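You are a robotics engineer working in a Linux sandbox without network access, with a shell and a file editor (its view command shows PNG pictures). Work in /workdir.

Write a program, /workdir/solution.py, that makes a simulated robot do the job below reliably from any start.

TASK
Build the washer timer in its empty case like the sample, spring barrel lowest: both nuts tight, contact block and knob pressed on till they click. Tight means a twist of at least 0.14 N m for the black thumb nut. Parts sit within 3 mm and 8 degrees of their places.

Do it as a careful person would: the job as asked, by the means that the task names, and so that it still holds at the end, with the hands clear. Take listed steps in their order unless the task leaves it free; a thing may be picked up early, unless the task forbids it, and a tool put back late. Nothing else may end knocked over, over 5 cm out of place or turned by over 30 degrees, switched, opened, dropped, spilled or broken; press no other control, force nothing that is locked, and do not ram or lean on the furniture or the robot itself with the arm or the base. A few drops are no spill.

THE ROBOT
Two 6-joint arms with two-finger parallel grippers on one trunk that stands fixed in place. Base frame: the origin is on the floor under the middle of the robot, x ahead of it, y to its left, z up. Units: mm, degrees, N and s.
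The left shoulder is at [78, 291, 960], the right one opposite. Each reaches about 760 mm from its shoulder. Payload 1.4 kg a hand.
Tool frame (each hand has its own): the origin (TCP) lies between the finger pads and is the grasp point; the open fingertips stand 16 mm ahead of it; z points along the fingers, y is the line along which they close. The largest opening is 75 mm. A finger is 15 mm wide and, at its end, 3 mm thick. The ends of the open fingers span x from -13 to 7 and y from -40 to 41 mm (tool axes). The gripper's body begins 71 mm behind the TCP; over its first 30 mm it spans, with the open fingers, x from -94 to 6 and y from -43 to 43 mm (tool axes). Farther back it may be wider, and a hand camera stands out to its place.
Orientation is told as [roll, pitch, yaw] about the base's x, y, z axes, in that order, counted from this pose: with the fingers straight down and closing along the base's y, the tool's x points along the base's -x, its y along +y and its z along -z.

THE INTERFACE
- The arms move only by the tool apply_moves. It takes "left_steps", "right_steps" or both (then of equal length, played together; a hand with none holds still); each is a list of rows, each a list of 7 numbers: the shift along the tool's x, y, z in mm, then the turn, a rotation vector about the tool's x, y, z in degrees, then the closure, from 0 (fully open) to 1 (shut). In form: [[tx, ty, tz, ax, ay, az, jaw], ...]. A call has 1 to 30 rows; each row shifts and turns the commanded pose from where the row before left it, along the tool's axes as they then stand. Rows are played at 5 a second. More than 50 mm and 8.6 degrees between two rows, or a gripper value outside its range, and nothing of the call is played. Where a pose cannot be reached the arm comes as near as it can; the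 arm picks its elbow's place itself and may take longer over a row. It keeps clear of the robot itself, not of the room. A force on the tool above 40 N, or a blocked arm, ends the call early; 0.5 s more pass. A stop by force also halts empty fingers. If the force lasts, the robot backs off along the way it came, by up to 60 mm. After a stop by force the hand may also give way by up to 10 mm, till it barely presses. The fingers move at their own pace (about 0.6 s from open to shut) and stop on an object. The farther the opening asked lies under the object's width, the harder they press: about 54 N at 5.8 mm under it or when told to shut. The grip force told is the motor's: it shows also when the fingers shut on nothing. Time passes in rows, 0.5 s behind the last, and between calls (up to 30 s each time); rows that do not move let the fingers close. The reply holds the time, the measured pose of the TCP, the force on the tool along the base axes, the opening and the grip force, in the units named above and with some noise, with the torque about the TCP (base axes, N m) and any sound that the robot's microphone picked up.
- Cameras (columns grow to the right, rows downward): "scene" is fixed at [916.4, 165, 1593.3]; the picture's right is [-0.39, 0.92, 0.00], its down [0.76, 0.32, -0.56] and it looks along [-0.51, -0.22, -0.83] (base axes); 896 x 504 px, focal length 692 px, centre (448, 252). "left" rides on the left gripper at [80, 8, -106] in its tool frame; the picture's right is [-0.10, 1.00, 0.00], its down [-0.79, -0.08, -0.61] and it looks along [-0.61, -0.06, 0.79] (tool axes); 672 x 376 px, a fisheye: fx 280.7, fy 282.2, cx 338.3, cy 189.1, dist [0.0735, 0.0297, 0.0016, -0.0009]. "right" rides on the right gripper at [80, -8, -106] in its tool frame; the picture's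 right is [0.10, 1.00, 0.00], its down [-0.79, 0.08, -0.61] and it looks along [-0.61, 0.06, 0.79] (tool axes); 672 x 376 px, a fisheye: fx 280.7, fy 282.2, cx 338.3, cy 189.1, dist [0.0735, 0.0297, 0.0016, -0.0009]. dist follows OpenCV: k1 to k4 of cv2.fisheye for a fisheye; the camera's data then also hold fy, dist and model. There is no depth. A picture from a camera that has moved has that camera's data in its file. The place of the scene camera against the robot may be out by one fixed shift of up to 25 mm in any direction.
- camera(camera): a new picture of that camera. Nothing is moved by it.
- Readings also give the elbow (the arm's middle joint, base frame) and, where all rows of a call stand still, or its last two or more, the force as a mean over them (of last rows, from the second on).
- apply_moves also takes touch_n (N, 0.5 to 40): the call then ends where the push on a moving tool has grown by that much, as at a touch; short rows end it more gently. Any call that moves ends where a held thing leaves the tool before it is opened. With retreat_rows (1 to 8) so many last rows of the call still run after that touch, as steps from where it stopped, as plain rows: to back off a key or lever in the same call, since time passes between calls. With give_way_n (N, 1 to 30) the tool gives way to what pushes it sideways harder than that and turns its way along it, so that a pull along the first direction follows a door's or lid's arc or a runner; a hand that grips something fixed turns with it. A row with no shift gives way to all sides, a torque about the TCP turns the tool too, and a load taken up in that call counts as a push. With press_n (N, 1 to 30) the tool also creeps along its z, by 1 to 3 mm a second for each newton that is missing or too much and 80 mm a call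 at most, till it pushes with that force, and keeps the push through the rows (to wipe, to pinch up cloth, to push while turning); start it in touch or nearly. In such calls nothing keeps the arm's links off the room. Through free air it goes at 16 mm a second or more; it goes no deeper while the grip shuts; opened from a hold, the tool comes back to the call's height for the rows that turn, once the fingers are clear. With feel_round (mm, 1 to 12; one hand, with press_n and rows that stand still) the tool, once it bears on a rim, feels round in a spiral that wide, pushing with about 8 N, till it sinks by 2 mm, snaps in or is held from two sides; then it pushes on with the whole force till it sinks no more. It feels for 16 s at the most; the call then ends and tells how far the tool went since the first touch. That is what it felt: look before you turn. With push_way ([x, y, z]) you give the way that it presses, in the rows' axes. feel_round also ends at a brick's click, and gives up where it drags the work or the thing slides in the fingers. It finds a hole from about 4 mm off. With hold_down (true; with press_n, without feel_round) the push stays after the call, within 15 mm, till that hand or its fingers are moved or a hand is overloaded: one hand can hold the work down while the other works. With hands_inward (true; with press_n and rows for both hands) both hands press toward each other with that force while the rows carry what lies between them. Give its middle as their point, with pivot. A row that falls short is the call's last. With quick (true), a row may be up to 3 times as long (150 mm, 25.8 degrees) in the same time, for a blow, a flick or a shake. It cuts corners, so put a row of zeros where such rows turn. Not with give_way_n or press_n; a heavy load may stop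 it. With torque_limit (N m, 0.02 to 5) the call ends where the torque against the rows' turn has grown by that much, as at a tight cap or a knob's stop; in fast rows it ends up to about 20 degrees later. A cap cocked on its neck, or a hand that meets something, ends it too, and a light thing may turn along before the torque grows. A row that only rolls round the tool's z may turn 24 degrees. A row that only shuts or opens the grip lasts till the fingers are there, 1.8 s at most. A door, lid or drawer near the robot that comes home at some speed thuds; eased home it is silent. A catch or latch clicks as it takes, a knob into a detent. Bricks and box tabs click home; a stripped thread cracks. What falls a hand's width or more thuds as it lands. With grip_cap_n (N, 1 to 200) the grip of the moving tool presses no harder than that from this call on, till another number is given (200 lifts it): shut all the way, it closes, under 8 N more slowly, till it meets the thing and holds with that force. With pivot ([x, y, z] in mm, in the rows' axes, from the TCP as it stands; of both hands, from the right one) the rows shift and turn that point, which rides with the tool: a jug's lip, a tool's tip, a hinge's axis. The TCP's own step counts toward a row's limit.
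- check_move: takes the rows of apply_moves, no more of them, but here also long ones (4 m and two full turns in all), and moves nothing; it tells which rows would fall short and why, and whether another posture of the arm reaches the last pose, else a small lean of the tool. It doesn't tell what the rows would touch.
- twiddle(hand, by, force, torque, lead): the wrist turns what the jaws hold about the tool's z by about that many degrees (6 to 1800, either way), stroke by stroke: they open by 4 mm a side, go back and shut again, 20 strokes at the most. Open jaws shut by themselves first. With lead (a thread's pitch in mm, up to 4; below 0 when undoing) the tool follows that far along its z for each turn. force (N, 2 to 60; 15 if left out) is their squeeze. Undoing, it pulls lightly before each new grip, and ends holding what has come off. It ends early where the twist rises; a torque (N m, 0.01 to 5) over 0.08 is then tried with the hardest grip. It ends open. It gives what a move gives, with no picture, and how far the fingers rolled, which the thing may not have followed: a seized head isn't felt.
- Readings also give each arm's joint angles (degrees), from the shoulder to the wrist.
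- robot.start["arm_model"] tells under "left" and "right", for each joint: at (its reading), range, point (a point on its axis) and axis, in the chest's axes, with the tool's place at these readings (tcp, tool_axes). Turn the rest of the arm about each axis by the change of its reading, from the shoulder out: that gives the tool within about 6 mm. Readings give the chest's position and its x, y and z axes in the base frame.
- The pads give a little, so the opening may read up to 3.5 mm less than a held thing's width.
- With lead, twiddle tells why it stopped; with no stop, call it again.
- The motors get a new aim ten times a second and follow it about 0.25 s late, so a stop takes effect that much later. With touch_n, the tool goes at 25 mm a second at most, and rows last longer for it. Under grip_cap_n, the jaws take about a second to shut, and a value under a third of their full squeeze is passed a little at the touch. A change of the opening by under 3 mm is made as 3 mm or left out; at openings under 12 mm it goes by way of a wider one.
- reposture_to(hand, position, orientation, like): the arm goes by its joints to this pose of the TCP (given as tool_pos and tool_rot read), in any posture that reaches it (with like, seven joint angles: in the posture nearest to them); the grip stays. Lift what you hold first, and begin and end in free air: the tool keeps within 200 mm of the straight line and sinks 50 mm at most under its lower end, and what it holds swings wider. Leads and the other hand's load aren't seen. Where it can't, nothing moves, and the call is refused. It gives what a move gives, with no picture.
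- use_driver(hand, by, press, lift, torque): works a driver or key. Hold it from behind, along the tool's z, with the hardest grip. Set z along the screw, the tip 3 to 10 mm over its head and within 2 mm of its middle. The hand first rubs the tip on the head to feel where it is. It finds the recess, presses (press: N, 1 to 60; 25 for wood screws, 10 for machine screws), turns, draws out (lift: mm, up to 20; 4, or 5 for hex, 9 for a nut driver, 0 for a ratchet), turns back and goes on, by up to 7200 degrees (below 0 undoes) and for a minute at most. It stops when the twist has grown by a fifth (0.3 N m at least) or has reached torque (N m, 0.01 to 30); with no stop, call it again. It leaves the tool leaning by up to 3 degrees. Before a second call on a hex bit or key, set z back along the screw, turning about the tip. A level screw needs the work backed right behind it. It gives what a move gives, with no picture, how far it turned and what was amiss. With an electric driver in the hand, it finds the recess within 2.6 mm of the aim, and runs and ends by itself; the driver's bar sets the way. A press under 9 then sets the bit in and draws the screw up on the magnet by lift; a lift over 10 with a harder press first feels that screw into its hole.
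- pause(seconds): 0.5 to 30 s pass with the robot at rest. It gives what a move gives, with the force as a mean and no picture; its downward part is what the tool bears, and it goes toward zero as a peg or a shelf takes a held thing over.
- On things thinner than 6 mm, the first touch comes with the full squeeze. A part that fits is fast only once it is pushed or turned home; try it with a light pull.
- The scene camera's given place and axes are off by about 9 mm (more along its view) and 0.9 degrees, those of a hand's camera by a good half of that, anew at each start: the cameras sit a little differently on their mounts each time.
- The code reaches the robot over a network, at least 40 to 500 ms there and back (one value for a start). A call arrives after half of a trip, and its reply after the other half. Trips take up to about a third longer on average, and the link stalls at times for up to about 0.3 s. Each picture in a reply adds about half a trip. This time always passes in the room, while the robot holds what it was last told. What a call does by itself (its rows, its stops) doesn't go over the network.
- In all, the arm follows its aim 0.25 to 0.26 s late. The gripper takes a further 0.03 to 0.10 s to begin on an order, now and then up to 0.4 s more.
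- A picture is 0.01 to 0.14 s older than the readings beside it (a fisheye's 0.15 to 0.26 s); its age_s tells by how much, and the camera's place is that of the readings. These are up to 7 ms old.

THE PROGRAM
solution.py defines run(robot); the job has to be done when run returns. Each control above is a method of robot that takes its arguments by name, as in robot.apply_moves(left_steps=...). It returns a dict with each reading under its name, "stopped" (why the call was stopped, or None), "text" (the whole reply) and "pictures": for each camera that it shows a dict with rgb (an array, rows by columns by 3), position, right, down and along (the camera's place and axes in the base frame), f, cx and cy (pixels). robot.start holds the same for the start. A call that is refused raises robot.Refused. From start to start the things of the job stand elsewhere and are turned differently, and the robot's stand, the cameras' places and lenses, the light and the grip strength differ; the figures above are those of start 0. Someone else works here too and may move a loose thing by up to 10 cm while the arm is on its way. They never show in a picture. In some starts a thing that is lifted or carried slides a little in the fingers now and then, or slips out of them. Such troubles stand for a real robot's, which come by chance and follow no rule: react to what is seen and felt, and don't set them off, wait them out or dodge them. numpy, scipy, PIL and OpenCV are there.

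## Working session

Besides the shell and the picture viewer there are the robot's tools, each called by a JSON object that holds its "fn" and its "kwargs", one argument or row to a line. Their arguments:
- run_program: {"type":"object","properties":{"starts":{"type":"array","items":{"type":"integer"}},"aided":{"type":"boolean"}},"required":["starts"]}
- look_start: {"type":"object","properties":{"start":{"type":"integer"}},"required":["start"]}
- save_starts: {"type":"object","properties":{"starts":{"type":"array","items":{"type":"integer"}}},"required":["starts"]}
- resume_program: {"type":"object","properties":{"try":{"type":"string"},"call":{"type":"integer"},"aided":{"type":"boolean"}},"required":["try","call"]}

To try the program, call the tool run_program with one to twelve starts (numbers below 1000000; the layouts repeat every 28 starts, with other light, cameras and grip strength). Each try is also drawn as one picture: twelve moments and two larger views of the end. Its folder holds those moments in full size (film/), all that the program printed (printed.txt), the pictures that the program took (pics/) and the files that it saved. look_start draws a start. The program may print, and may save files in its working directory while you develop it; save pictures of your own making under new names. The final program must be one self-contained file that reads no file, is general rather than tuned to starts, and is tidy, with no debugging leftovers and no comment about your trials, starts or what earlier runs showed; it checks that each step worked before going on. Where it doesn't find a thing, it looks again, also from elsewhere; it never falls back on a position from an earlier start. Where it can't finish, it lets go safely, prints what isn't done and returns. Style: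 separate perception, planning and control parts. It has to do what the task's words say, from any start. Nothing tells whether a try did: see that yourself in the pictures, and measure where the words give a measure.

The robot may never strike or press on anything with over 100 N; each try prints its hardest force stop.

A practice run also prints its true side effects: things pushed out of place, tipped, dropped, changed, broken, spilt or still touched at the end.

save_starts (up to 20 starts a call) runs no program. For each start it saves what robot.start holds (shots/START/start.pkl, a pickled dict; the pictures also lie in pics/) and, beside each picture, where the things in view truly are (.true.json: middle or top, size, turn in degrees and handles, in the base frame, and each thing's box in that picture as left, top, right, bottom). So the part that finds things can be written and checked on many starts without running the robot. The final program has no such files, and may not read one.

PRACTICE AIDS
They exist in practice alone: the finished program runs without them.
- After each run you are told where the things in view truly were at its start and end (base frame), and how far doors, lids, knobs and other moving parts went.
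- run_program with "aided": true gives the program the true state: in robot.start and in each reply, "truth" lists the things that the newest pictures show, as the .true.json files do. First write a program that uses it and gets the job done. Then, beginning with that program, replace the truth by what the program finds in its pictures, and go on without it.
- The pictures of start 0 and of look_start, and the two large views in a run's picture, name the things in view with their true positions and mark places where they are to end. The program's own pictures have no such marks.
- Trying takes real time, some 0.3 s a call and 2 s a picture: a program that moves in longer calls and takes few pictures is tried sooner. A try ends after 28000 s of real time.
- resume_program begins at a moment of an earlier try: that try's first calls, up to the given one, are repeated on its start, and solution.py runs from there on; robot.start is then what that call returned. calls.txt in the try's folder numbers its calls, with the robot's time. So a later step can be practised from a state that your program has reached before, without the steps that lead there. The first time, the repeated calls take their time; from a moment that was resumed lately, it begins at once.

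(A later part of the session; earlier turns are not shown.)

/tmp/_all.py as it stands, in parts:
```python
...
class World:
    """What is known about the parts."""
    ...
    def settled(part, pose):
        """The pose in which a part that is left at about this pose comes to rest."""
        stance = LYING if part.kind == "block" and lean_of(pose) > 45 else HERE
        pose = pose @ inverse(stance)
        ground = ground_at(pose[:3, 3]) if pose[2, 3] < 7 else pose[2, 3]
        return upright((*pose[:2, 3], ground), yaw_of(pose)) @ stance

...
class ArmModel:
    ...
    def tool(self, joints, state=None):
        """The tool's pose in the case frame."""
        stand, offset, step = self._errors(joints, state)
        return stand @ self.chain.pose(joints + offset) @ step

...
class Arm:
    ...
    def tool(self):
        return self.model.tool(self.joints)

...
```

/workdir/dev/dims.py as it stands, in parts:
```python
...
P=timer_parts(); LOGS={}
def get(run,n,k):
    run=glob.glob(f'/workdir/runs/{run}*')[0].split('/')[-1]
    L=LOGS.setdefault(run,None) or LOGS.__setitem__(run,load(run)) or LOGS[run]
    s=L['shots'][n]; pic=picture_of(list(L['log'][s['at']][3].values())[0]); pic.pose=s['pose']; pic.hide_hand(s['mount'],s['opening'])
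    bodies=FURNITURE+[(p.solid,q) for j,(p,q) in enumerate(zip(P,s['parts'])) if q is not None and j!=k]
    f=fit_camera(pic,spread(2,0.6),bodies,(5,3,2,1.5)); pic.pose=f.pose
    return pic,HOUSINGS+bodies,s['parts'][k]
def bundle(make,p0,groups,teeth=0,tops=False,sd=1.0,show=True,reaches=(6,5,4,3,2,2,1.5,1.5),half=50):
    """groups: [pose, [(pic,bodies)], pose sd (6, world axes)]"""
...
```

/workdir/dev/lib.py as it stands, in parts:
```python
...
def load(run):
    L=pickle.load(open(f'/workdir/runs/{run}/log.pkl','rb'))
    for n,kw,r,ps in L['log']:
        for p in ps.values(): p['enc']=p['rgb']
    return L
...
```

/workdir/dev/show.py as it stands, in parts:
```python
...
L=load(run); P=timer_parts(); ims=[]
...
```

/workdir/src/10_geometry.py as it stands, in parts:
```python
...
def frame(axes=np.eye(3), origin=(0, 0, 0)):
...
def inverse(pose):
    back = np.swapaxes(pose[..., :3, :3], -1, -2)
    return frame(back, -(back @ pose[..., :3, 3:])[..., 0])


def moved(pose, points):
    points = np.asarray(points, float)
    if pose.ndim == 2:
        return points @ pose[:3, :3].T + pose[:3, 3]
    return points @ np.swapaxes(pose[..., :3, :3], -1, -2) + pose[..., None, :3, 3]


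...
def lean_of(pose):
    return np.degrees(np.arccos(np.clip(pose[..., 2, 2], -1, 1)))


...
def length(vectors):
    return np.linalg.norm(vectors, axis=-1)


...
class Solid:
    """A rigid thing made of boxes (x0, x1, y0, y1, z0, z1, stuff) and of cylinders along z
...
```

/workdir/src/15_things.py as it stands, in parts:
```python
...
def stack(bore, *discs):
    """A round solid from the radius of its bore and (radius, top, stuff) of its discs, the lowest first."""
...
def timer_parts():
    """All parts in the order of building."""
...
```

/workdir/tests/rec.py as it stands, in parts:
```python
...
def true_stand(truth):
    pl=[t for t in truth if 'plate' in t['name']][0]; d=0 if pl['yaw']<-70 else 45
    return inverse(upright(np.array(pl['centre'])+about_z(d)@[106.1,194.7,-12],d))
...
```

```bash
cd /workdir; grep -v "  cam 0\|   held\|   fit\|sight" runs/018_start19/printed.txt | cut -c1-150 | head -120
```

```text
5|10 survey sprin[-58.0 116.0]0.68 white[2.0 351.0]0.75 yello[3.0 179.0]0.82 blue [18.0 112.0]0.78 brass[59.0 285.0]0.85 switc[-44.0 -97.0]0.61 conta[
5|10 checkpoint spring barrel
11|34 mount [-1.0 0.3 -3.1 0.0 0.2 0.4] 0.9393939393939394
11|34 == spring barrel right 3 [-58.0 116.0 0.0] 10/40 [0.0 22.0 15.0] 10/80
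17|44   at grip: ahead -0.6 aside -0.4 down 1.4
18|46   shut 11.9 54.0
24|55   hover [3.4 -2.9 16.0 -0.7 -6.8 -0.3]
25|58   peck [-0.9 0.5 -10.9 -1.0 -6.5 1.3]
27|62   lowered [-1.6 -0.3 18.9 -0.9 -0.0 -0.2]
30|65   check 0.79/96 score 0.63 [-0.2 -0.2 -1.6 0.5 0.0 80.0]
30|65 checkpoint white gear
38|92 mount [2.0 -4.9 10.9 0.4 -0.1 -0.2] 0.8712121212121212
38|92 == white gear left 5 [2.0 351.0 -3.0] 35/0 [8.1 -36.5 16.5] 35/-70
44|102      cam rejected 0.80/74 s0
44|102   at grip: ahead -0.5 aside 0.6 down 0.0
45|103   shut 9.2 54.1
50|113   hover [1.1 -0.1 6.5 0.1 -0.3 0.0]
51|116   peck [1.7 0.4 -2.7 0.4 -0.3 -0.7]
52|118   lowered [1.9 0.1 0.7 0.4 -0.3 0.0]
55|121   check 0.60/77 score 0.12 [-0.0 0.0 0.7 -0.3 0.3 -70.0]
55|121 checkpoint yellow gear
55|121 == yellow gear left 5 [3.0 179.0 0.0] 30/-20 [-5.5 -17.5 21.5] 30/-30
62|132   at grip: ahead -0.2 aside -0.4 down 0.8
63|133   shut 9.5 54.2
68|142   hover [1.6 -1.5 8.2 -0.5 -0.6 -0.1]
69|144   peck [0.8 0.4 -4.3 -0.1 -0.9 -0.8]
70|146   lowered [0.9 0.1 1.4 0.0 -0.5 0.1]
73|149   check 0.74/107 score 0.50 [-0.2 -0.0 0.3 -0.2 -0.3 -30.0]
73|149 checkpoint blue gear
75|158 == blue gear right 4 [18.0 112.0 0.0] 25/40 [15.3 -3.0 26.5] 25/40
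82|171   at grip: ahead -0.0 aside -0.1 down -0.5
83|172   shut 9.5 54.1
89|181   hover [-1.1 2.4 4.6 0.2 0.3 0.0]
90|184   peck [0.0 0.0 -6.2 -0.7 0.5 2.3]
91|186   lowered [0.4 0.3 0.9 0.2 0.2 -0.2]
94|188   check 0.88/96 score 0.55 [-0.1 -0.0 0.3 0.3 0.2 40.0]
94|188 checkpoint brass gear
95|195 == brass gear left 4 [59.0 285.0 0.0] 25/-10 [0.0 22.0 32.0] 25/-50
101|206   at grip: ahead 0.2 aside -0.0 down -0.3
102|207   shut 13.9 54.0
103|209   !! stopped in row 5 (left hand): the held thing left the tool; the commanded pose is now the measured one
the left arm did not get where it was sent
109|220 == brass gear left 4 [54.0 286.0 0.0] 25/40 [0.0 22.0 32.0] 25/-10
111|230      cam rejected 0.96/23 s0
113|232      cam rejected 1.00/23 s1
115|235      cam rejected 1.00/24 s2
115|235   at grip: ahead 0.5 aside -2.2 down 0.2
116|236   shut 13.3 53.7
121|244   hover [-0.4 -0.9 3.8 -0.0 -0.0 -0.1]
122|246   peck [0.3 0.5 -12.7 0.4 -0.3 -1.1]
124|250   lowered [-0.1 0.3 -0.5 0.1 -0.1 -0.0]
127|253   check 0.88/111 score 0.64 [0.0 -0.2 -0.3 0.2 0.1 -10.0]
127|253 checkpoint switch cam
129|262 == switch cam right 4 [-44.0 -97.0 0.0] 15/90 [0.0 22.0 42.0] 15/20
135|273   at grip: ahead -0.8 aside -3.0 down -0.7
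136|274   shut 23.8 54.4
141|284   hover [-0.9 -0.8 5.2 -0.1 -0.3 0.6]
142|287   peck [-0.9 -0.1 -8.1 0.1 -0.6 -0.2]
144|290   lowered [-1.4 -0.8 -0.1 -0.1 0.0 0.1]
147|293   check 0.19/44 score 0.28 [-0.1 -0.0 -1.8 0.0 -0.1 20.0]
147|293 checkpoint contact block
147|293 == contact block right 11 [-122.0 -40.1 6.0] -30/-90 [-140.0 80.0 1.3] 48/40
153|310   at grip: ahead 1.1 aside 1.0 down -1.3
154|311   shut 26.9 53.9
159|324   lowered [0.6 -0.7 -0.0 -0.0 -0.4 0.3]
161|327 == contact block right 3 [-139.1 79.9 0.0] 10/40 [-35.0 22.0 15.0] 10/0
167|336   at grip: ahead -1.9 aside 0.4 down 3.3
172|342   at grip: ahead -1.6 aside -0.6 down 3.4
177|348   at grip: ahead -0.7 aside -0.8 down 1.7
178|350   shut 27.2 54.1
183|357   hover [-1.9 1.7 0.4 -0.0 0.4 0.1]
184|360   peck [0.6 -0.4 -4.2 -0.6 -0.2 -0.1]
185|361   press 4.0 [0.8 -0.4 2.0 -0.6 -0.3 -0.1] [2.0, -0.9, 9.2]
186|362   press 8.0 [1.1 -0.7 2.6 -0.6 -0.4 -0.1] [0.1, -0.4, 13.1]
187|364   !! heard: snap
187|364   press 12.0 [0.9 -1.3 2.0 -0.7 -0.3 -0.1] [0.0, -0.9, 17.1]
188|365   eased [0.4 -0.4 0.3 -0.7 -0.1 -0.1] [-1.4, -1.4, 5.9]
191|368   check 0.74/261 score 0.39 [0.1 -0.1 -0.0 0.1 0.0 -0.0]
191|368 checkpoint top plate
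191|368 == top plate right 3 [-106.1 -193.7 10.0] 10/90 [0.0 0.0 52.7] 10/90
197|380   at grip: ahead 0.1 aside -3.3 down 2.9
202|386   at grip: ahead 0.6 aside -1.9 down 3.6
207|392      cam rejected 0.34/361 s37
207|392   at grip: ahead 0.2 aside -3.4 down 4.0
212|398   at grip: ahead -1.0 aside -4.9 down -3.4
the fingers do not get round the top plate
214|402 == top plate right 5 [-106.1 -198.7 10.0] -0/-90 [0.0 0.0 52.7] -0/-90
the top plate is not where it was seen
220|420 == top plate right 10 [-79.1 -188.7 10.0] 15/90 [0.0 0.0 52.7] 15/90
the top plate is not where it was seen
225|441 == top plate right 10 [-81.0 -200.0 0.0] 5/90 [0.0 0.0 52.7] 5/90
230|472      cam rejected 0.23/327 s17
232|475      cam rejected 0.24/324 s11
232|475   at grip: ahead -0.3 aside -0.6 down -3.1
235|479      cam rejected 0.28/329 s19
237|482      cam rejected 0.20/326 s5
237|482   at grip: ahead 0.5 aside -2.4 down -3.7
240|485      cam rejected 0.27/319 s10
242|488      cam rejected 0.24/323 s15
242|488   at grip: ahead -0.5 aside -1.1 down -3.6
245|492      cam rejected 0.29/324 s20
247|495      cam rejected 0.18/325 s16
247|495   at grip: ahead -0.6 aside -0.3 down -3.6
the fingers do not get round the top plate
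249|498 == top plate right 19 [-80.1 -188.4 -0.1] 45/74 [-40.0 180.0 0.0] 45/55
the top plate is not where it was seen
254|514 == top plate right 6 [129.0 -300.0 10.0] 25/-0 [0.0 0.0 52.7] 25/90
the top plate is not where it was seen
259|548 == top plate right 6 [-87.0 -299.0 10.0] -5/0 [0.0 0.0 52.7] -5/-90
the top plate is not where it was seen
264|579 == top plate right 10 [116.0 -300.0 10.0] 35/-0 [0.0 0.0 52.7] 35/90
266|605      cam rejected 0.82/38 s4
the top plate is not where it was seen
269|614 == top plate right 7 [-107.0 -299.0 10.0] -10/0 [0.0 0.0 52.7] -10/-90
the top plate is not where it was seen
283|753 == top plate right 8 [-76.0 -166.0 10.0] 10/-75 [-90.0 160.0 0.0] 10/-15
the top plate is not where it was seen
not done: the top plate could not be built in
287|767 END pics 97
```

```bash
cd /workdir; awk -F'|' '$1>=191 && $1<=224' runs/018_start19/printed.txt | cut -c1-130; awk -F'|' '$1>=18 && $1<=27' runs/018_start19/printed.txt | cut -c1-130; cd dev; python3 show.py 018_start19 193 195 197 207 210 212 --part 7 --half 130 --scale 2
```

```text
191|368      cam 0.76/1082 s3 [-0.4 -0.0 0.4]
191|368   check 0.74/261 score 0.39 [0.1 -0.1 -0.0 0.1 0.0 -0.0]
191|368 checkpoint top plate
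191|368 == top plate right 3 [-106.1 -193.7 10.0] 10/90 [0.0 0.0 52.7] 10/90
193|374      cam 0.69/321 s4 [-0.6 -0.9 1.1]
193|374    sight 0.38 [0.0 -5.0 0.0]
193|374    fit 0.68/297 sink 0.3 [-0.0 0.0 -0.0] [-106.1 -198.7 10.0] lean 0
195|377      cam 0.49/369 s34 [-0.8 2.7 -0.6]
195|377    fit 0.70/322 sink 0.3 [0.8 1.2 -0.0] [-106.1 -194.7 9.4] lean 0
197|380      cam 0.42/349 s5 [0.2 0.4 0.0]
197|380    fit 0.67/311 sink 0.3 [-0.3 -0.5 0.0] [-106.3 -194.8 9.5] lean 0
197|380   at grip: ahead 0.1 aside -3.3 down 2.9
200|383      cam 0.42/349 s6 [0.1 0.4 0.1]
200|383    fit 0.07/292 sink 0.3 [-4.8 0.1 0.0] [-111.0 -194.3 9.6] lean 0
202|386      cam 0.45/353 s3 [-0.2 0.2 -0.2]
202|386    fit 0.09/311 sink 0.3 [-0.8 0.3 0.0] [-107.3 -193.9 9.4] lean 0
202|386   at grip: ahead 0.6 aside -1.9 down 3.6
205|389      cam 0.48/361 s1 [-0.0 0.1 -0.0]
205|389    fit 0.08/317 sink 0.3 [-2.0 0.6 -0.0] [-108.4 -193.4 9.4] lean 0
207|392      cam rejected 0.34/361 s37
207|392    fit 0.01/307 sink 0.3 [-1.0 0.5 0.0] [-107.4 -193.6 9.4] lean 0
207|392   at grip: ahead 0.2 aside -3.4 down 4.0
210|396      cam 0.52/353 s5 [-0.3 0.2 -0.2]
210|396    fit 0.05/325 sink 0.3 [3.3 4.0 -0.0] [-103.4 -189.8 9.2] lean 0
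212|398      cam 0.49/351 s4 [0.3 0.2 -0.0]
212|398    fit 0.06/274 sink 0.3 [-4.8 2.1 -0.0] [-111.3 -191.5 9.2] lean 0
212|398   at grip: ahead -1.0 aside -4.9 down -3.4
214|402 == top plate right 5 [-106.1 -198.7 10.0] -0/-90 [0.0 0.0 52.7] -0/-90
217|411      cam 0.92/301 s0 [-0.1 -0.1 0.1]
217|411    sight 0.11 [-12.0 -14.0 0.0]
217|411    sight 0.15 [30.0 -7.0 0.0]
220|420 == top plate right 10 [-79.1 -188.7 10.0] 15/90 [0.0 0.0 52.7] 15/90
222|430      cam 0.72/296 s1 [0.3 0.5 0.2]
222|430    sight 0.19 [-1.0 -6.0 0.0]
222|430    sight 0.18 [-0.0 -6.0 0.0]
18|46   shut 11.9 54.0
22|53      cam 0.72/482 s2 [-1.1 -1.5 -1.1]
22|53    held 0.42,0.53/99 [0.1 -0.3 0.0 -0.0 -0.0 -0.0] 
24|55      cam 0.70/475 s37 [1.3 1.2 0.5]
24|55    held 0.40,0.65/100 [0.6 -0.3 2.1 0.0 -6.0 -0.0] SLID
24|55   hover [3.4 -2.9 16.0 -0.7 -6.8 -0.3]
25|58   peck [-0.9 0.5 -10.9 -1.0 -6.5 1.3]
27|62   lowered [-1.6 -0.3 18.9 -0.9 -0.0 -0.2]
```

View /workdir/v/a.png

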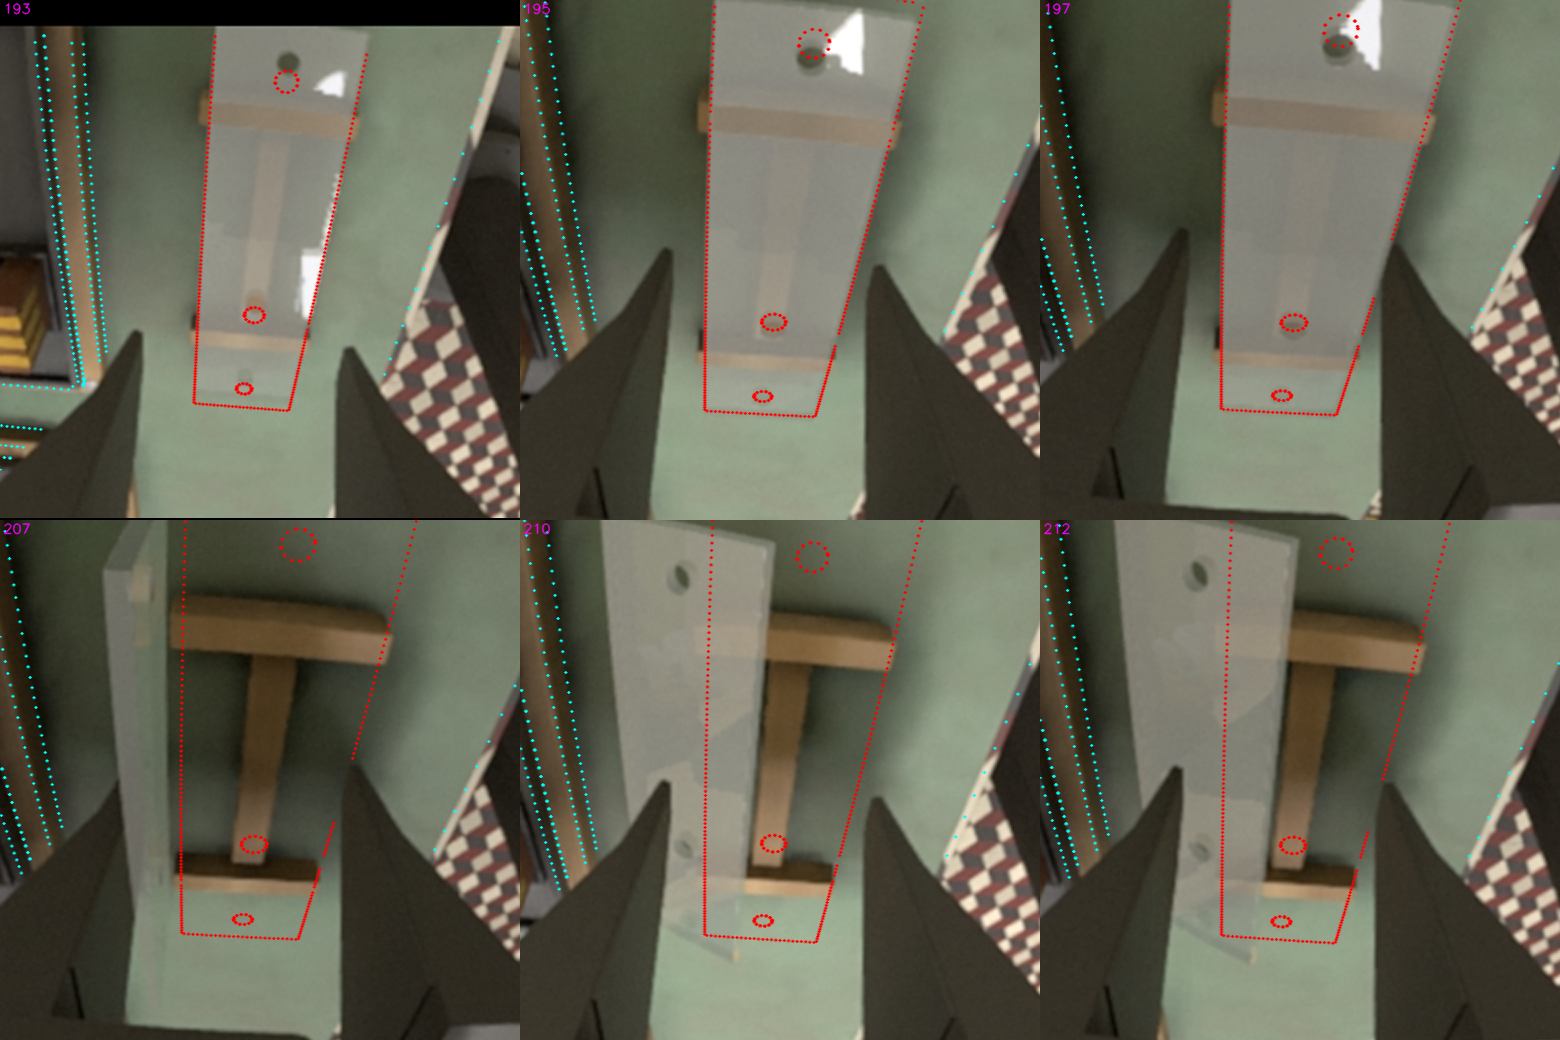

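```bash
cd /workdir/dev; cat > tr.py <<'E'
"""python3 tr.py run name n0 n1: truth of a part in the case frame at the picture calls"""
exec(open('/workdir/dev/lib.py').read()); exec(open('/workdir/tests/rec.py').read())
def case_truth(L,s):
    t={}
    for c in ['scene','left','right']:
        for th in json.load(open(f'/workdir/shots/{s%28}/pics/000_{c}.true.json'))['things']: t[(th['name'],tuple(th['centre']))]=th
    return true_stand(list(t.values()))
if __name__=='__main__':
    run=glob.glob(f'/workdir/runs/{sys.argv[1]}*')[0].split('/')[-1]; L=load(run); S=case_truth(L,int(run.split('start')[1]))
    for n,s in L['shots'].items():
        if int(sys.argv[3])<=n<=int(sys.argv[4]):
            r=L['log'][s['at']][2]; tool=s['pose']@inverse(s['mount']); o=''
            if s['index'] is not None: q=tool@s['held']; o=f"believed {moved(q,timer_parts()[s['index']].solid.middle).round(1)} lean {lean_of(q):.0f}"
            print(n,[(moved(S,t['centre']).round(1).tolist(),t.get('tilt'),t['yaw']) for t in r.get('truth',[]) if sys.argv[2] in t['name']],o)
E
python3 tr.py 018_start19 barrel 12 30; python3 show.py 018_start19 17 22 24 --part 0 --half 65 --scale 4
```

```text
13 [([-59.1, 114.3, 8.0], 0, 154.0)] 
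15 [([-59.1, 114.3, 8.0], 0, 154.0)] 
17 [([-59.1, 114.3, 8.0], 0, 154.0)] 
22 [([-2.1, 18.3, 93.0], 1, -168.0)] believed [-2.4 17.5 93.2] lean 1
24 [([2.9, 26.3, 89.0], 1, -168.0)] believed [ 3.  24.2 90.1] lean 1
30 [([-0.1, 21.3, 23.0], 0, -168.0)] 
```

View /workdir/v/a.png

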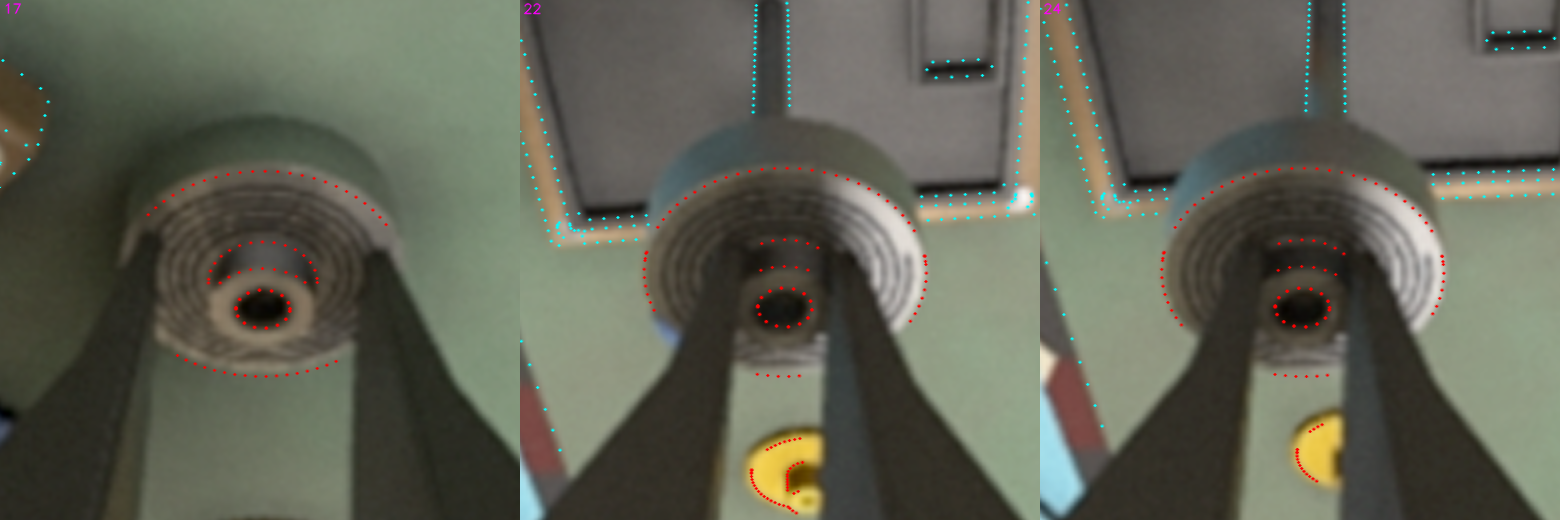

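```bash
cd /workdir/dev; cat > k3.py <<'E'
exec(open('/workdir/dev/dims.py').read())
import re
def views(name,runs,minsup=0.3):
    out=[]; k=[i for i,p in enumerate(P) if name in p.name][0]
    for run in runs:
        cur=None; camok=False
        for l in open(glob.glob(f'/workdir/runs/{run}*')[0]+'/printed.txt'):
            if ' == ' in l: cur=name in l
            m=re.match(r'(\d+)\|\d+\s+cam (\S+)/(\d+)',l)
            if ' cam ' in l and 'switch' not in l: camok=bool(m) and float(m[2])*int(m[3])>200
            m=re.match(r'(\d+)\|\d+\s+fit (\S+)/\d+ sink \S+ \[.*?\] \[(.*?)\] lean (\d+)',l)
            if m and cur and camok and float(m[2])>minsup and int(m[4])<2:
                L=get(run,int(m[1]),k); kk=k
                pos=np.array(m[3].split(),float)
                if name=='nut':
                    s=LOGS[glob.glob(f'/workdir/runs/{run}*')[0].split('/')[-1]]['shots'][int(m[1])]
                    kk=min((8,9),key=lambda j:length(s['parts'][j][:3,3]-pos)); L=get(run,int(m[1]),kk)
                q=World.settled(P[k],frame(L[2][:3,:3],pos))
                if name=='plate': q[2,3]=10
                out.append([q,[L[:2]],(3,3,.3,.01,.01,.01 if P[k].round else 2)])
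            m=re.match(r'(\d+)\|\d+\s+check',l)
            if m and cur and camok and name!='nut':
                L=get(run,int(m[1]),k); out.append([P[k].seat,[L[:2]],(.3,.3,.3,.01,.01,.01)])
    return out
runs=sys.argv[2:]; name=sys.argv[1]; G=views(name,runs); print(len(G))
import builtins
col={'barrel':'grey','white':'white','yellow':'yellow','blue':'blue','brass':'brass','cam':'red','nut':'black','knob':'cream'}.get(name)
part=[p for p in P if name in p.name][0]; c=part.solid.cylinders
if name in('barrel','white','yellow','blue','brass'):
    bundle(lambda r1,h1,r2,h2,b: stack(b,(r1,h1,col),(r2,h2,col)),dict(r1=c[0,2]+.013,h1=c[0,4]+.011,r2=c[1,2]+.012,h2=c[1,4]+.027,b=c[2,2]+.01),G,part.teeth,True,half=55)
elif name in('cam','nut'):
    bundle(lambda r1,h1,b: stack(b,(r1,h1,col)),dict(r1=c[0,2]+.013,h1=c[0,4]+.011,b=c[1,2]+.01),G,part.teeth,True,half=40)
elif name=='knob':
    bundle(lambda r1,h1,r2,h2: stack(0,(r1,h1,col),(r2,h2,col)),dict(r1=c[0,2]+.013,h1=c[0,4]+.011,r2=c[1,2]+.012,h2=c[1,4]+.027),G,part.teeth,True,half=50)
elif name=='plate':
    bundle(lambda a,b,p,s,r1,r2,h: Solid([(-a,a,-b,b,0,h,'clear')],[(0,y,r,h-.1,h+.02,'bore') for y,r in((-p,r1),(p,r1),(s,r2))],spacing=1.5),dict(a=20.01,b=71.01,p=60,s=22,r1=3.05,r2=3.5,h=4.01),G,0,True,half=150,reaches=(12,8,6,4,3,2,2,1.5))
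E
python3 k3.py barrel 018_start19 018_start0
```

```text
7
support 0.93 r1=18.82±0.04 h1=10.45±0.24 r2=6.81±0.06 h2=16.39±0.25 b=4.15±0.05
[[ 0.72  0.58 -0.01  0.    0.   -0.  ]
 [ 0.96  1.03  0.09  0.   -0.    0.  ]
 [ 1.32  0.95  0.17  0.   -0.    0.  ]
 [-0.14 -0.05 -0.12 -0.    0.    0.  ]
 [-0.14 -0.05 -0.12 -0.    0.    0.  ]
 [-0.15 -0.26 -0.11 -0.   -0.    0.  ]
 [-0.15 -0.26 -0.11 -0.   -0.    0.  ]]
```

View /workdir/v/a.png

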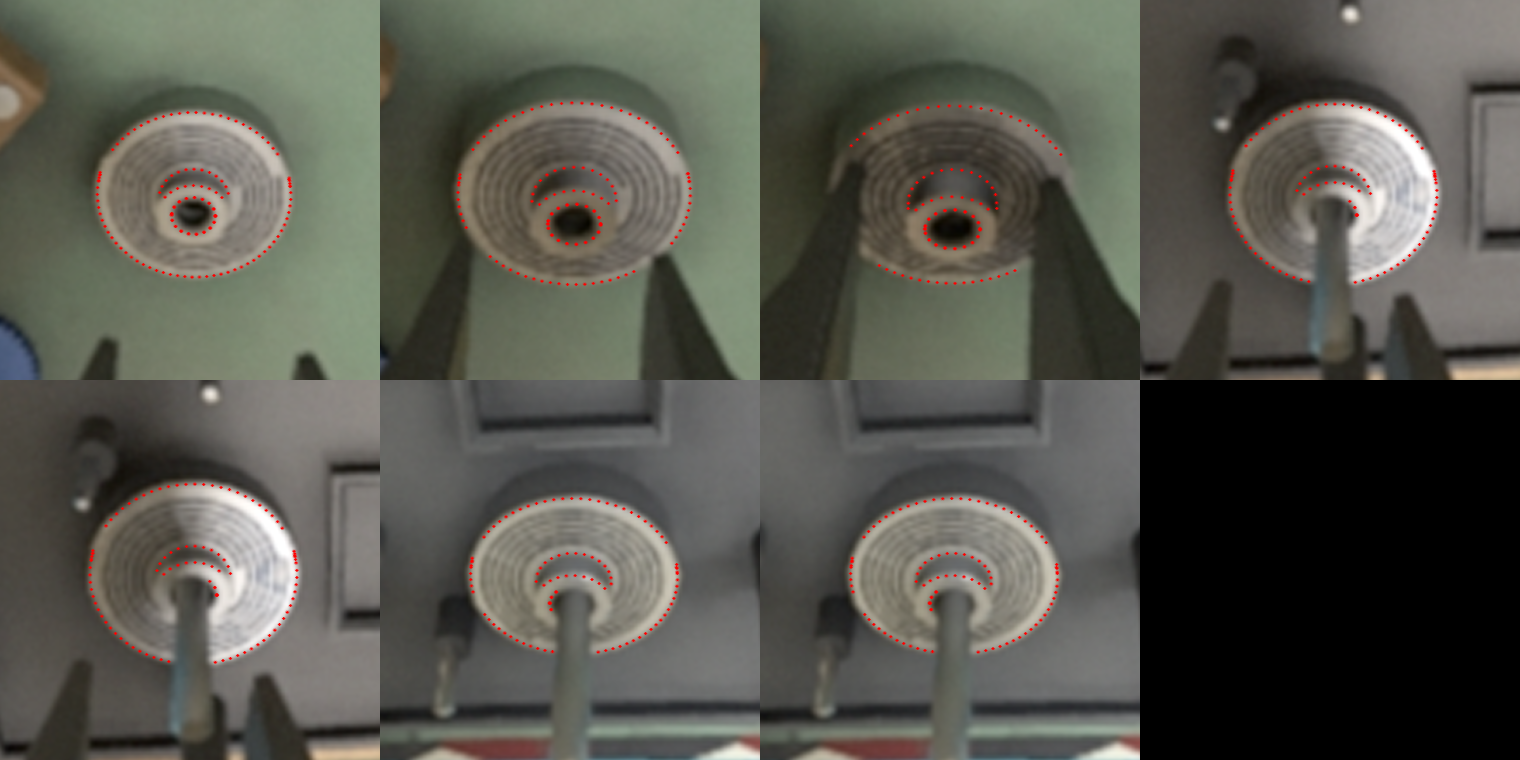

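```bash
cd /workdir/dev; sed -i "s/\\\\s+check',l)/\\\\s+check ',l)/" k3.py; for n in white yellow blue brass cam nut plate; do echo $n; python3 k3.py $n 018_start19 018_start0 | head -2; cp ../v/a.png ../v/$n.png; done; python3 - <<'E'
import cv2,numpy as np
ims=[cv2.imread(f'/workdir/v/{n}.png') for n in 'white yellow blue brass cam nut plate'.split()]
t=[]
for im in ims:
    cells=[im[r:r+380,c:c+380] for r in range(0,im.shape[0],380) for c in range(0,1520,380)]
    cells=[c for c in cells if c.any()]; t+=[cv2.resize(cells[i],(300,300)) for i in (1,-1)]
t+=[t[0]*0]
cv2.imwrite('/workdir/v/a.png',np.vstack([np.hstack(t[i:i+5]) for i in (0,5,10)]))
E
```

```text
white
2
support 0.71 r1=14.15±0.09 h1=4.37±0.26 r2=6.12±0.10 h2=14.52±0.29 b=1.66±1.00
yellow
5
support 0.78 r1=17.06±0.06 h1=4.24±0.24 r2=6.29±0.06 h2=14.23±0.22 b=1.78±0.07
blue
7
support 0.77 r1=19.02±0.05 h1=4.65±0.23 r2=6.40±0.05 h2=14.59±0.21 b=1.73±0.07
brass
6
support 0.91 r1=22.95±0.05 h1=3.77±0.24 r2=7.49±0.06 h2=9.58±0.23 b=3.75±0.06
cam
6
support 0.61 r1=12.22±0.08 h1=7.66±0.31 b=3.74±0.07
nut
5
support 0.53 r1=9.84±0.13 h1=11.96±0.56 b=3.23±0.08
plate
13
support 0.66 a=20.14±0.05 b=71.85±0.17 p=55.67±0.20 s=16.88±0.22 r1=3.18±0.04 r2=3.88±0.06 h=1.24±0.19
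```

View /workdir/v/a.png

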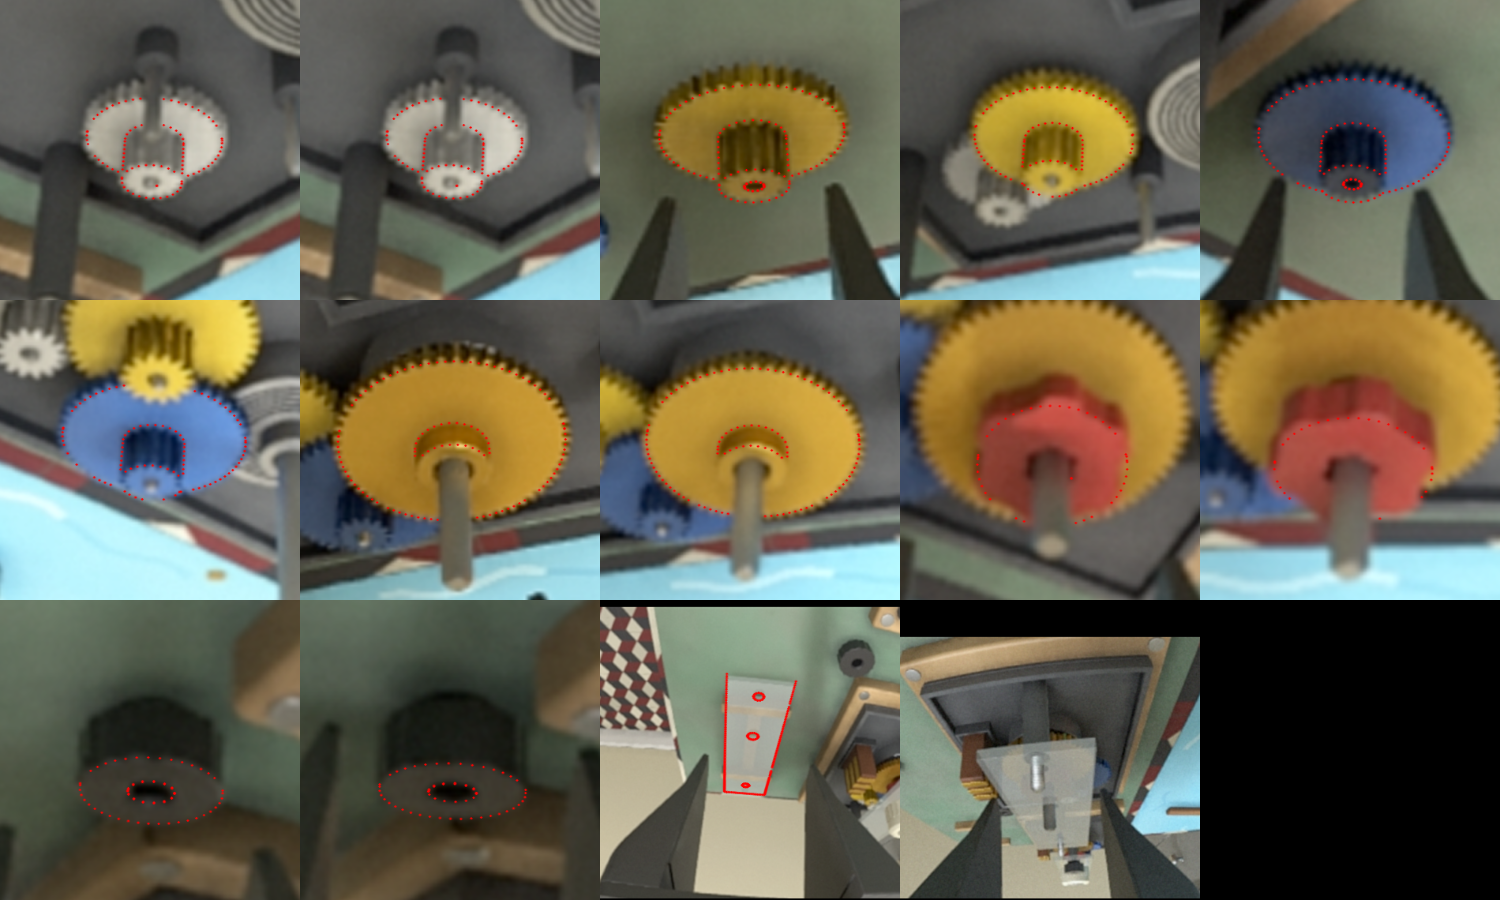

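```bash
cd /workdir; grep -v "  cam 0\|   held\|   fit\|sight\|checkpoint\|shut" runs/018_start0/printed.txt | cut -c1-130 | awk -F'|' '$1<=330' | sed 's/ -0\.0/ 0/g; s/ 0\.0/ 0/g'; echo; grep  "SLID\|rejected" runs/018_start0/printed.txt | cut -c1-100
```

```text
5|11 survey sprin[-31.0 351.0]0.70 white[-122.0 351.0]0.72 yello[34.0 342.0]0.67 blue [-74.0 234.0]0.70 brass[-78.0 86.0]0.67 swit
11|36 mount [-3.1 3.4 -0.2 0.2 -0.1 -0.3] 0.9091305569704581
11|36 == spring barrel right 4 [-31.0 351.0 -3.0] 30/10 [0.0 22.0 15.0] 30/-10
15|44      cam rejected 0.76/50 s4
17|47      cam rejected 0.57/47 s15
17|47   at grip: ahead -1.2 aside -0.5 down -0.1
24|58   hover [-0.8 -1.0 5.1 0 -6.6 -0.4]
25|60   peck [-0.6 -0.1 -6.8 0.6 -6.4 -1.7]
27|64   lowered [0.2 -0.3 2.8 0.2 -0.2 0]
30|68   check 0.81/94 score 0.67 [-0.2 -0.3 -1.3 -0.2 -1.0 -10.0]
30|68 == white gear right 8 [-122.0 351.0 -3.0] 40/20 [8.1 -36.5 16.5] 40/-60
36|78      cam rejected 0.70/63 s0
36|78   at grip: ahead -1.7 aside 1.3 down 0.3
42|89   hover [1.5 1.2 6.9 0.4 0 0.1]
43|92   peck [-0.4 0.3 -5.4 0.7 -0.2 -0.2]
44|93   lowered [-1.1 -0.2 0.9 -0.2 0.3 0.3]
47|96   check 0.69/96 score 0.35 [-0.1 0.1 0.9 0 0 -60.0]
47|96 == yellow gear right 5 [34.0 342.0 -3.0] 35/10 [-5.5 -17.5 21.5] 35/-20
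50|102      cam rejected 0.89/18 s9
52|104      cam rejected 0.83/23 s7
54|106      cam rejected 0.86/28 s3
54|106   at grip: ahead 2.0 aside 0.1 down -3.1
57|110      cam rejected 0.88/25 s4
59|112      cam rejected 0.86/29 s2
59|112   at grip: ahead -0.4 aside -0.2 down -3.9
62|116      cam rejected 0.86/21 s6
64|118      cam rejected 0.83/26 s4
64|118   at grip: ahead 2.4 aside 0.2 down -5.1
67|122      cam rejected 0.81/21 s2
69|124      cam rejected 0.87/30 s2
69|124   at grip: ahead -2.6 aside 0.3 down 1.2
71|128 == yellow gear right 8 [31.4 344.4 -3.0] 35/40 [-5.5 -17.5 21.5] 35/-30
73|131      cam rejected 1.00/9 s0
75|133      cam rejected 1.00/18 s0
77|136      cam rejected 0.94/18 s4
77|136   at grip: ahead 0.9 aside -0.1 down -1.0
83|145   hover [0.6 -2.6 4.5 0 0.2 -0.7]
84|148   peck [0.3 -0.5 -0.1 1.8 0.4 -3.4]
87|152   hover [1.9 -1.0 6.9 0.3 -0.1 -0.3]
88|155   peck [-1.1 0.5 -1.2 1.4 -0.1 -1.8]
91|158   hover [0.0 -1.8 4.1 0.1 0 -0.2]
92|161   peck [-0.4 -0.1 -0.6 1.0 0.6 -1.8]
95|165   hover [-0.3 -0.4 3.1 0.4 0 0.2]
96|168   peck [-2.1 1.1 -6.7 0.8 -0.2 -0.8]
97|170   lowered [-2.1 0.5 0.6 0.2 0.2 -0.2]
100|172   check 0.88/102 score 0.59 [-0.2 -0.3 0.7 0.1 -0.2 -30.0]
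100|172 == blue gear right 7 [-74.0 234.0 0] 40/0 [15.3 -3.0 26.5] 40/30
106|181   at grip: ahead -0.8 aside 0.5 down 0.1
112|192   hover [0.9 0.8 4.4 -0.2 0.2 0.3]
113|195   peck [0.0 -0.7 -9.2 -0.6 0.7 2.4]
114|196   lowered [1.3 0.3 -0.1 0.3 0.1 -0.3]
117|200   check 0.91/92 score 0.44 [-0.0 -0.1 1.0 0.2 0.1 30.0]
117|200 == brass gear right 4 [-78.0 86.0 0] 30/-20 [0.0 22.0 32.0] 30/-20
123|209   at grip: ahead -0.7 aside 1.2 down -0.6
130|220   hover [-0.5 -0.6 6.0 -0.5 0.2 -0.1]
131|223   peck [0.0 -0.7 -6.4 0.1 0.2 -0.9]
133|226   lowered [0.2 0.2 -0.4 -0.1 -0.1 0.1]
136|229   check 0.93/114 score 0.71 [0.1 0.1 -0.6 -0.1 0 -20.0]
136|229 == switch cam right 4 [-122.0 176.0 0] 30/0 [0.0 22.0 42.0] 30/-10
142|238   at grip: ahead -1.1 aside 0.2 down 0.6
148|248   hover [1.6 -1.3 8.3 -0.4 -0.4 -0.1]
149|251   peck [0.4 -1.3 -8.1 0.5 -1.2 -1.6]
151|254   lowered [0.1 -0.6 -0.3 0 0 -0.2]
154|257   check 0.31/35 score 0.30 [-0.0 -0.1 -1.0 0.1 -0.1 -10.0]
161|286 mount [3.4 1.3 2.2 0.3 -0.1 0] 0.9318181818181818
161|286 == contact block left 13 [65.9 243.0 6.0] 10/-110 [-142.6 235.2 6.0] 10/-100
163|297      cam rejected 0.79/14 s0
165|299      cam rejected 0.80/35 s0
167|301      cam rejected 0.82/40 s1
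167|301   at grip: ahead -0.6 aside 1.7 down -1.8
173|312   lowered [-1.0 0.4 2.1 0 -0.4 0.2]
176|326 == contact block right 10 [-142.6 237.4 6.0] -30/80 [-140.0 50.0 1.3] 48/-20
179|335      cam rejected 0.95/56 s2
181|337      cam rejected 1.00/49 s4
183|340      cam rejected 1.00/46 s3
183|340   at grip: ahead -1.6 aside 2.6 down -2.1
186|343      cam rejected 0.98/49 s2
188|345      cam rejected 0.72/46 s20
188|345   at grip: ahead -1.1 aside 1.2 down -2.3
191|348      cam rejected 0.98/48 s5
193|351      cam rejected 0.74/47 s20
193|351   at grip: ahead 2.3 aside -3.1 down -2.2
196|354      cam rejected 0.96/48 s3
198|357      cam rejected 0.98/48 s5
198|357   at grip: ahead 0.3 aside 0.4 down -2.5
202|374 == contact block left 11 [-143.8 237.1 6.0] 40/-100 [-140.0 250.0 1.3] -38/-160
208|385   at grip: ahead 0.2 aside 0.1 down -1.0
214|398   lowered [-2.8 0.1 0.3 -0.2 0.4 0.4]
218|410 == contact block right 3 [-142.5 249.1 0] 20/20 [-35.0 22.0 15.0] 20/0
225|422   at grip: ahead 0.2 aside -0.4 down -0.4
231|432   hover [0.6 -2.1 3.5 -0.1 0.1 0.1]
232|435   peck [1.2 -0.1 -4.5 0.3 -0.3 0.2]
233|436   press 4.0 [2.1 -0.4 1.6 0.2 -0.7 0.2] [0.5, -0.1, 9.6]
234|437   press 8.0 [3.3 -0.6 1.3 0.2 -0.8 0.2] [1.8, -0.3, 13.8]
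235|439   !! heard: snap
235|439   press 12.0 [4.0 -0.8 0.5 0 -1.1 0.3] [2.8, 0.2, 17.7]
236|440   eased [0.6 -0.2 -0.1 0.3 -0.4 0.2] [-4.4, -2.8, 3.4]
239|443   check 0.83/275 score 0.28 [0.0 -0.2 0.5 -0.2 0 0.1]
239|443 == top plate right 9 [-105.1 -194.7 10.0] 25/-90 [-140.0 150.0 0] 25/-90
245|455   at grip: ahead -1.5 aside 1.4 down 3.5
250|461   at grip: ahead 2.1 aside 0.1 down 1.8
256|472   lowered [0.4 -0.9 4.9 0.1 -0.1 -0.1]
260|483 == top plate left 5 [-139.6 149.1 0] 40/-90 [0.0 0 52.7] 40/-90
267|496   at grip: ahead 1.8 aside 0.3 down -0.9
273|506      cam rejected 0.71/374 s323
273|506   hover [0.8 1.9 4.4 0.2 0 0.6]
274|509   peck [-0.2 1.4 -8.5 0.5 0.4 0.3]
275|511   lowered [0.1 -0.1 1.1 0 0.1 0.2]
279|516 == top plate left 7 [0.0 0 52.7] 35/-90 [0.0 0 52.7] 35/-90
285|524   at grip: ahead -0.2 aside -1.0 down 0.2
292|533   hover [0.4 3.6 1.2 0.3 0.3 0.1]
293|536   peck [-1.5 0 -9.6 0.5 0.7 -0.4]
294|538   lowered [-0.6 0.5 -0.8 0.2 0.4 -0.2]
297|541   check 0.90/225 score 0.59 [0.4 0.1 -1.1 -0.3 -0.1 0]
298|548 == thumb nut right 5 [-55.0 -102.0 0] 35/-70 [0.0 -60.0 56.7] 35/-30
304|559   at grip: ahead 0.6 aside 1.5 down -3.8
309|565   at grip: ahead 0 aside 0.9 down -1.7
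315|574   hover [2.1 -1.2 7.7 0 -0.4 0]
316|577   peck [0.0 0.2 -5.4 1.1 -0.3 -1.4]
319|580   check 0.82/69 score 0.54 [0.0 0 4.3 -0.2 -0.2 -30.0]
319|580 strokes right 45/0 20.0 -70.0
329|598   stroke 0 0.2 [-2.8 1.6 -6.1] 19.0 [5.5 0 2.3] lag [0.2 1.7 -1.2 2.4 1.2 1.5] M [0.03, 05, 07]

15|44      cam rejected 0.76/50 s4
17|47      cam rejected 0.57/47 s15
24|58    held 0.48,0.67/102 [0.8 0.0 1.3 0.0 -6.9 -0.0] SLID
36|78      cam rejected 0.70/63 s0
50|102      cam rejected 0.89/18 s9
52|104      cam rejected 0.83/23 s7
54|106      cam rejected 0.86/28 s3
57|110      cam rejected 0.88/25 s4
59|112      cam rejected 0.86/29 s2
62|116      cam rejected 0.86/21 s6
64|118      cam rejected 0.83/26 s4
67|122      cam rejected 0.81/21 s2
69|124      cam rejected 0.87/30 s2
73|131      cam rejected 1.00/9 s0
75|133      cam rejected 1.00/18 s0
77|136      cam rejected 0.94/18 s4
163|297      cam rejected 0.79/14 s0
165|299      cam rejected 0.80/35 s0
167|301      cam rejected 0.82/40 s1
179|335      cam rejected 0.95/56 s2
181|337      cam rejected 1.00/49 s4
183|340      cam rejected 1.00/46 s3
186|343      cam rejected 0.98/49 s2
188|345      cam rejected 0.72/46 s20
191|348      cam rejected 0.98/48 s5
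193|351      cam rejected 0.74/47 s20
196|354      cam rejected 0.96/48 s3
198|357      cam rejected 0.98/48 s5
273|506      cam rejected 0.71/374 s323
```

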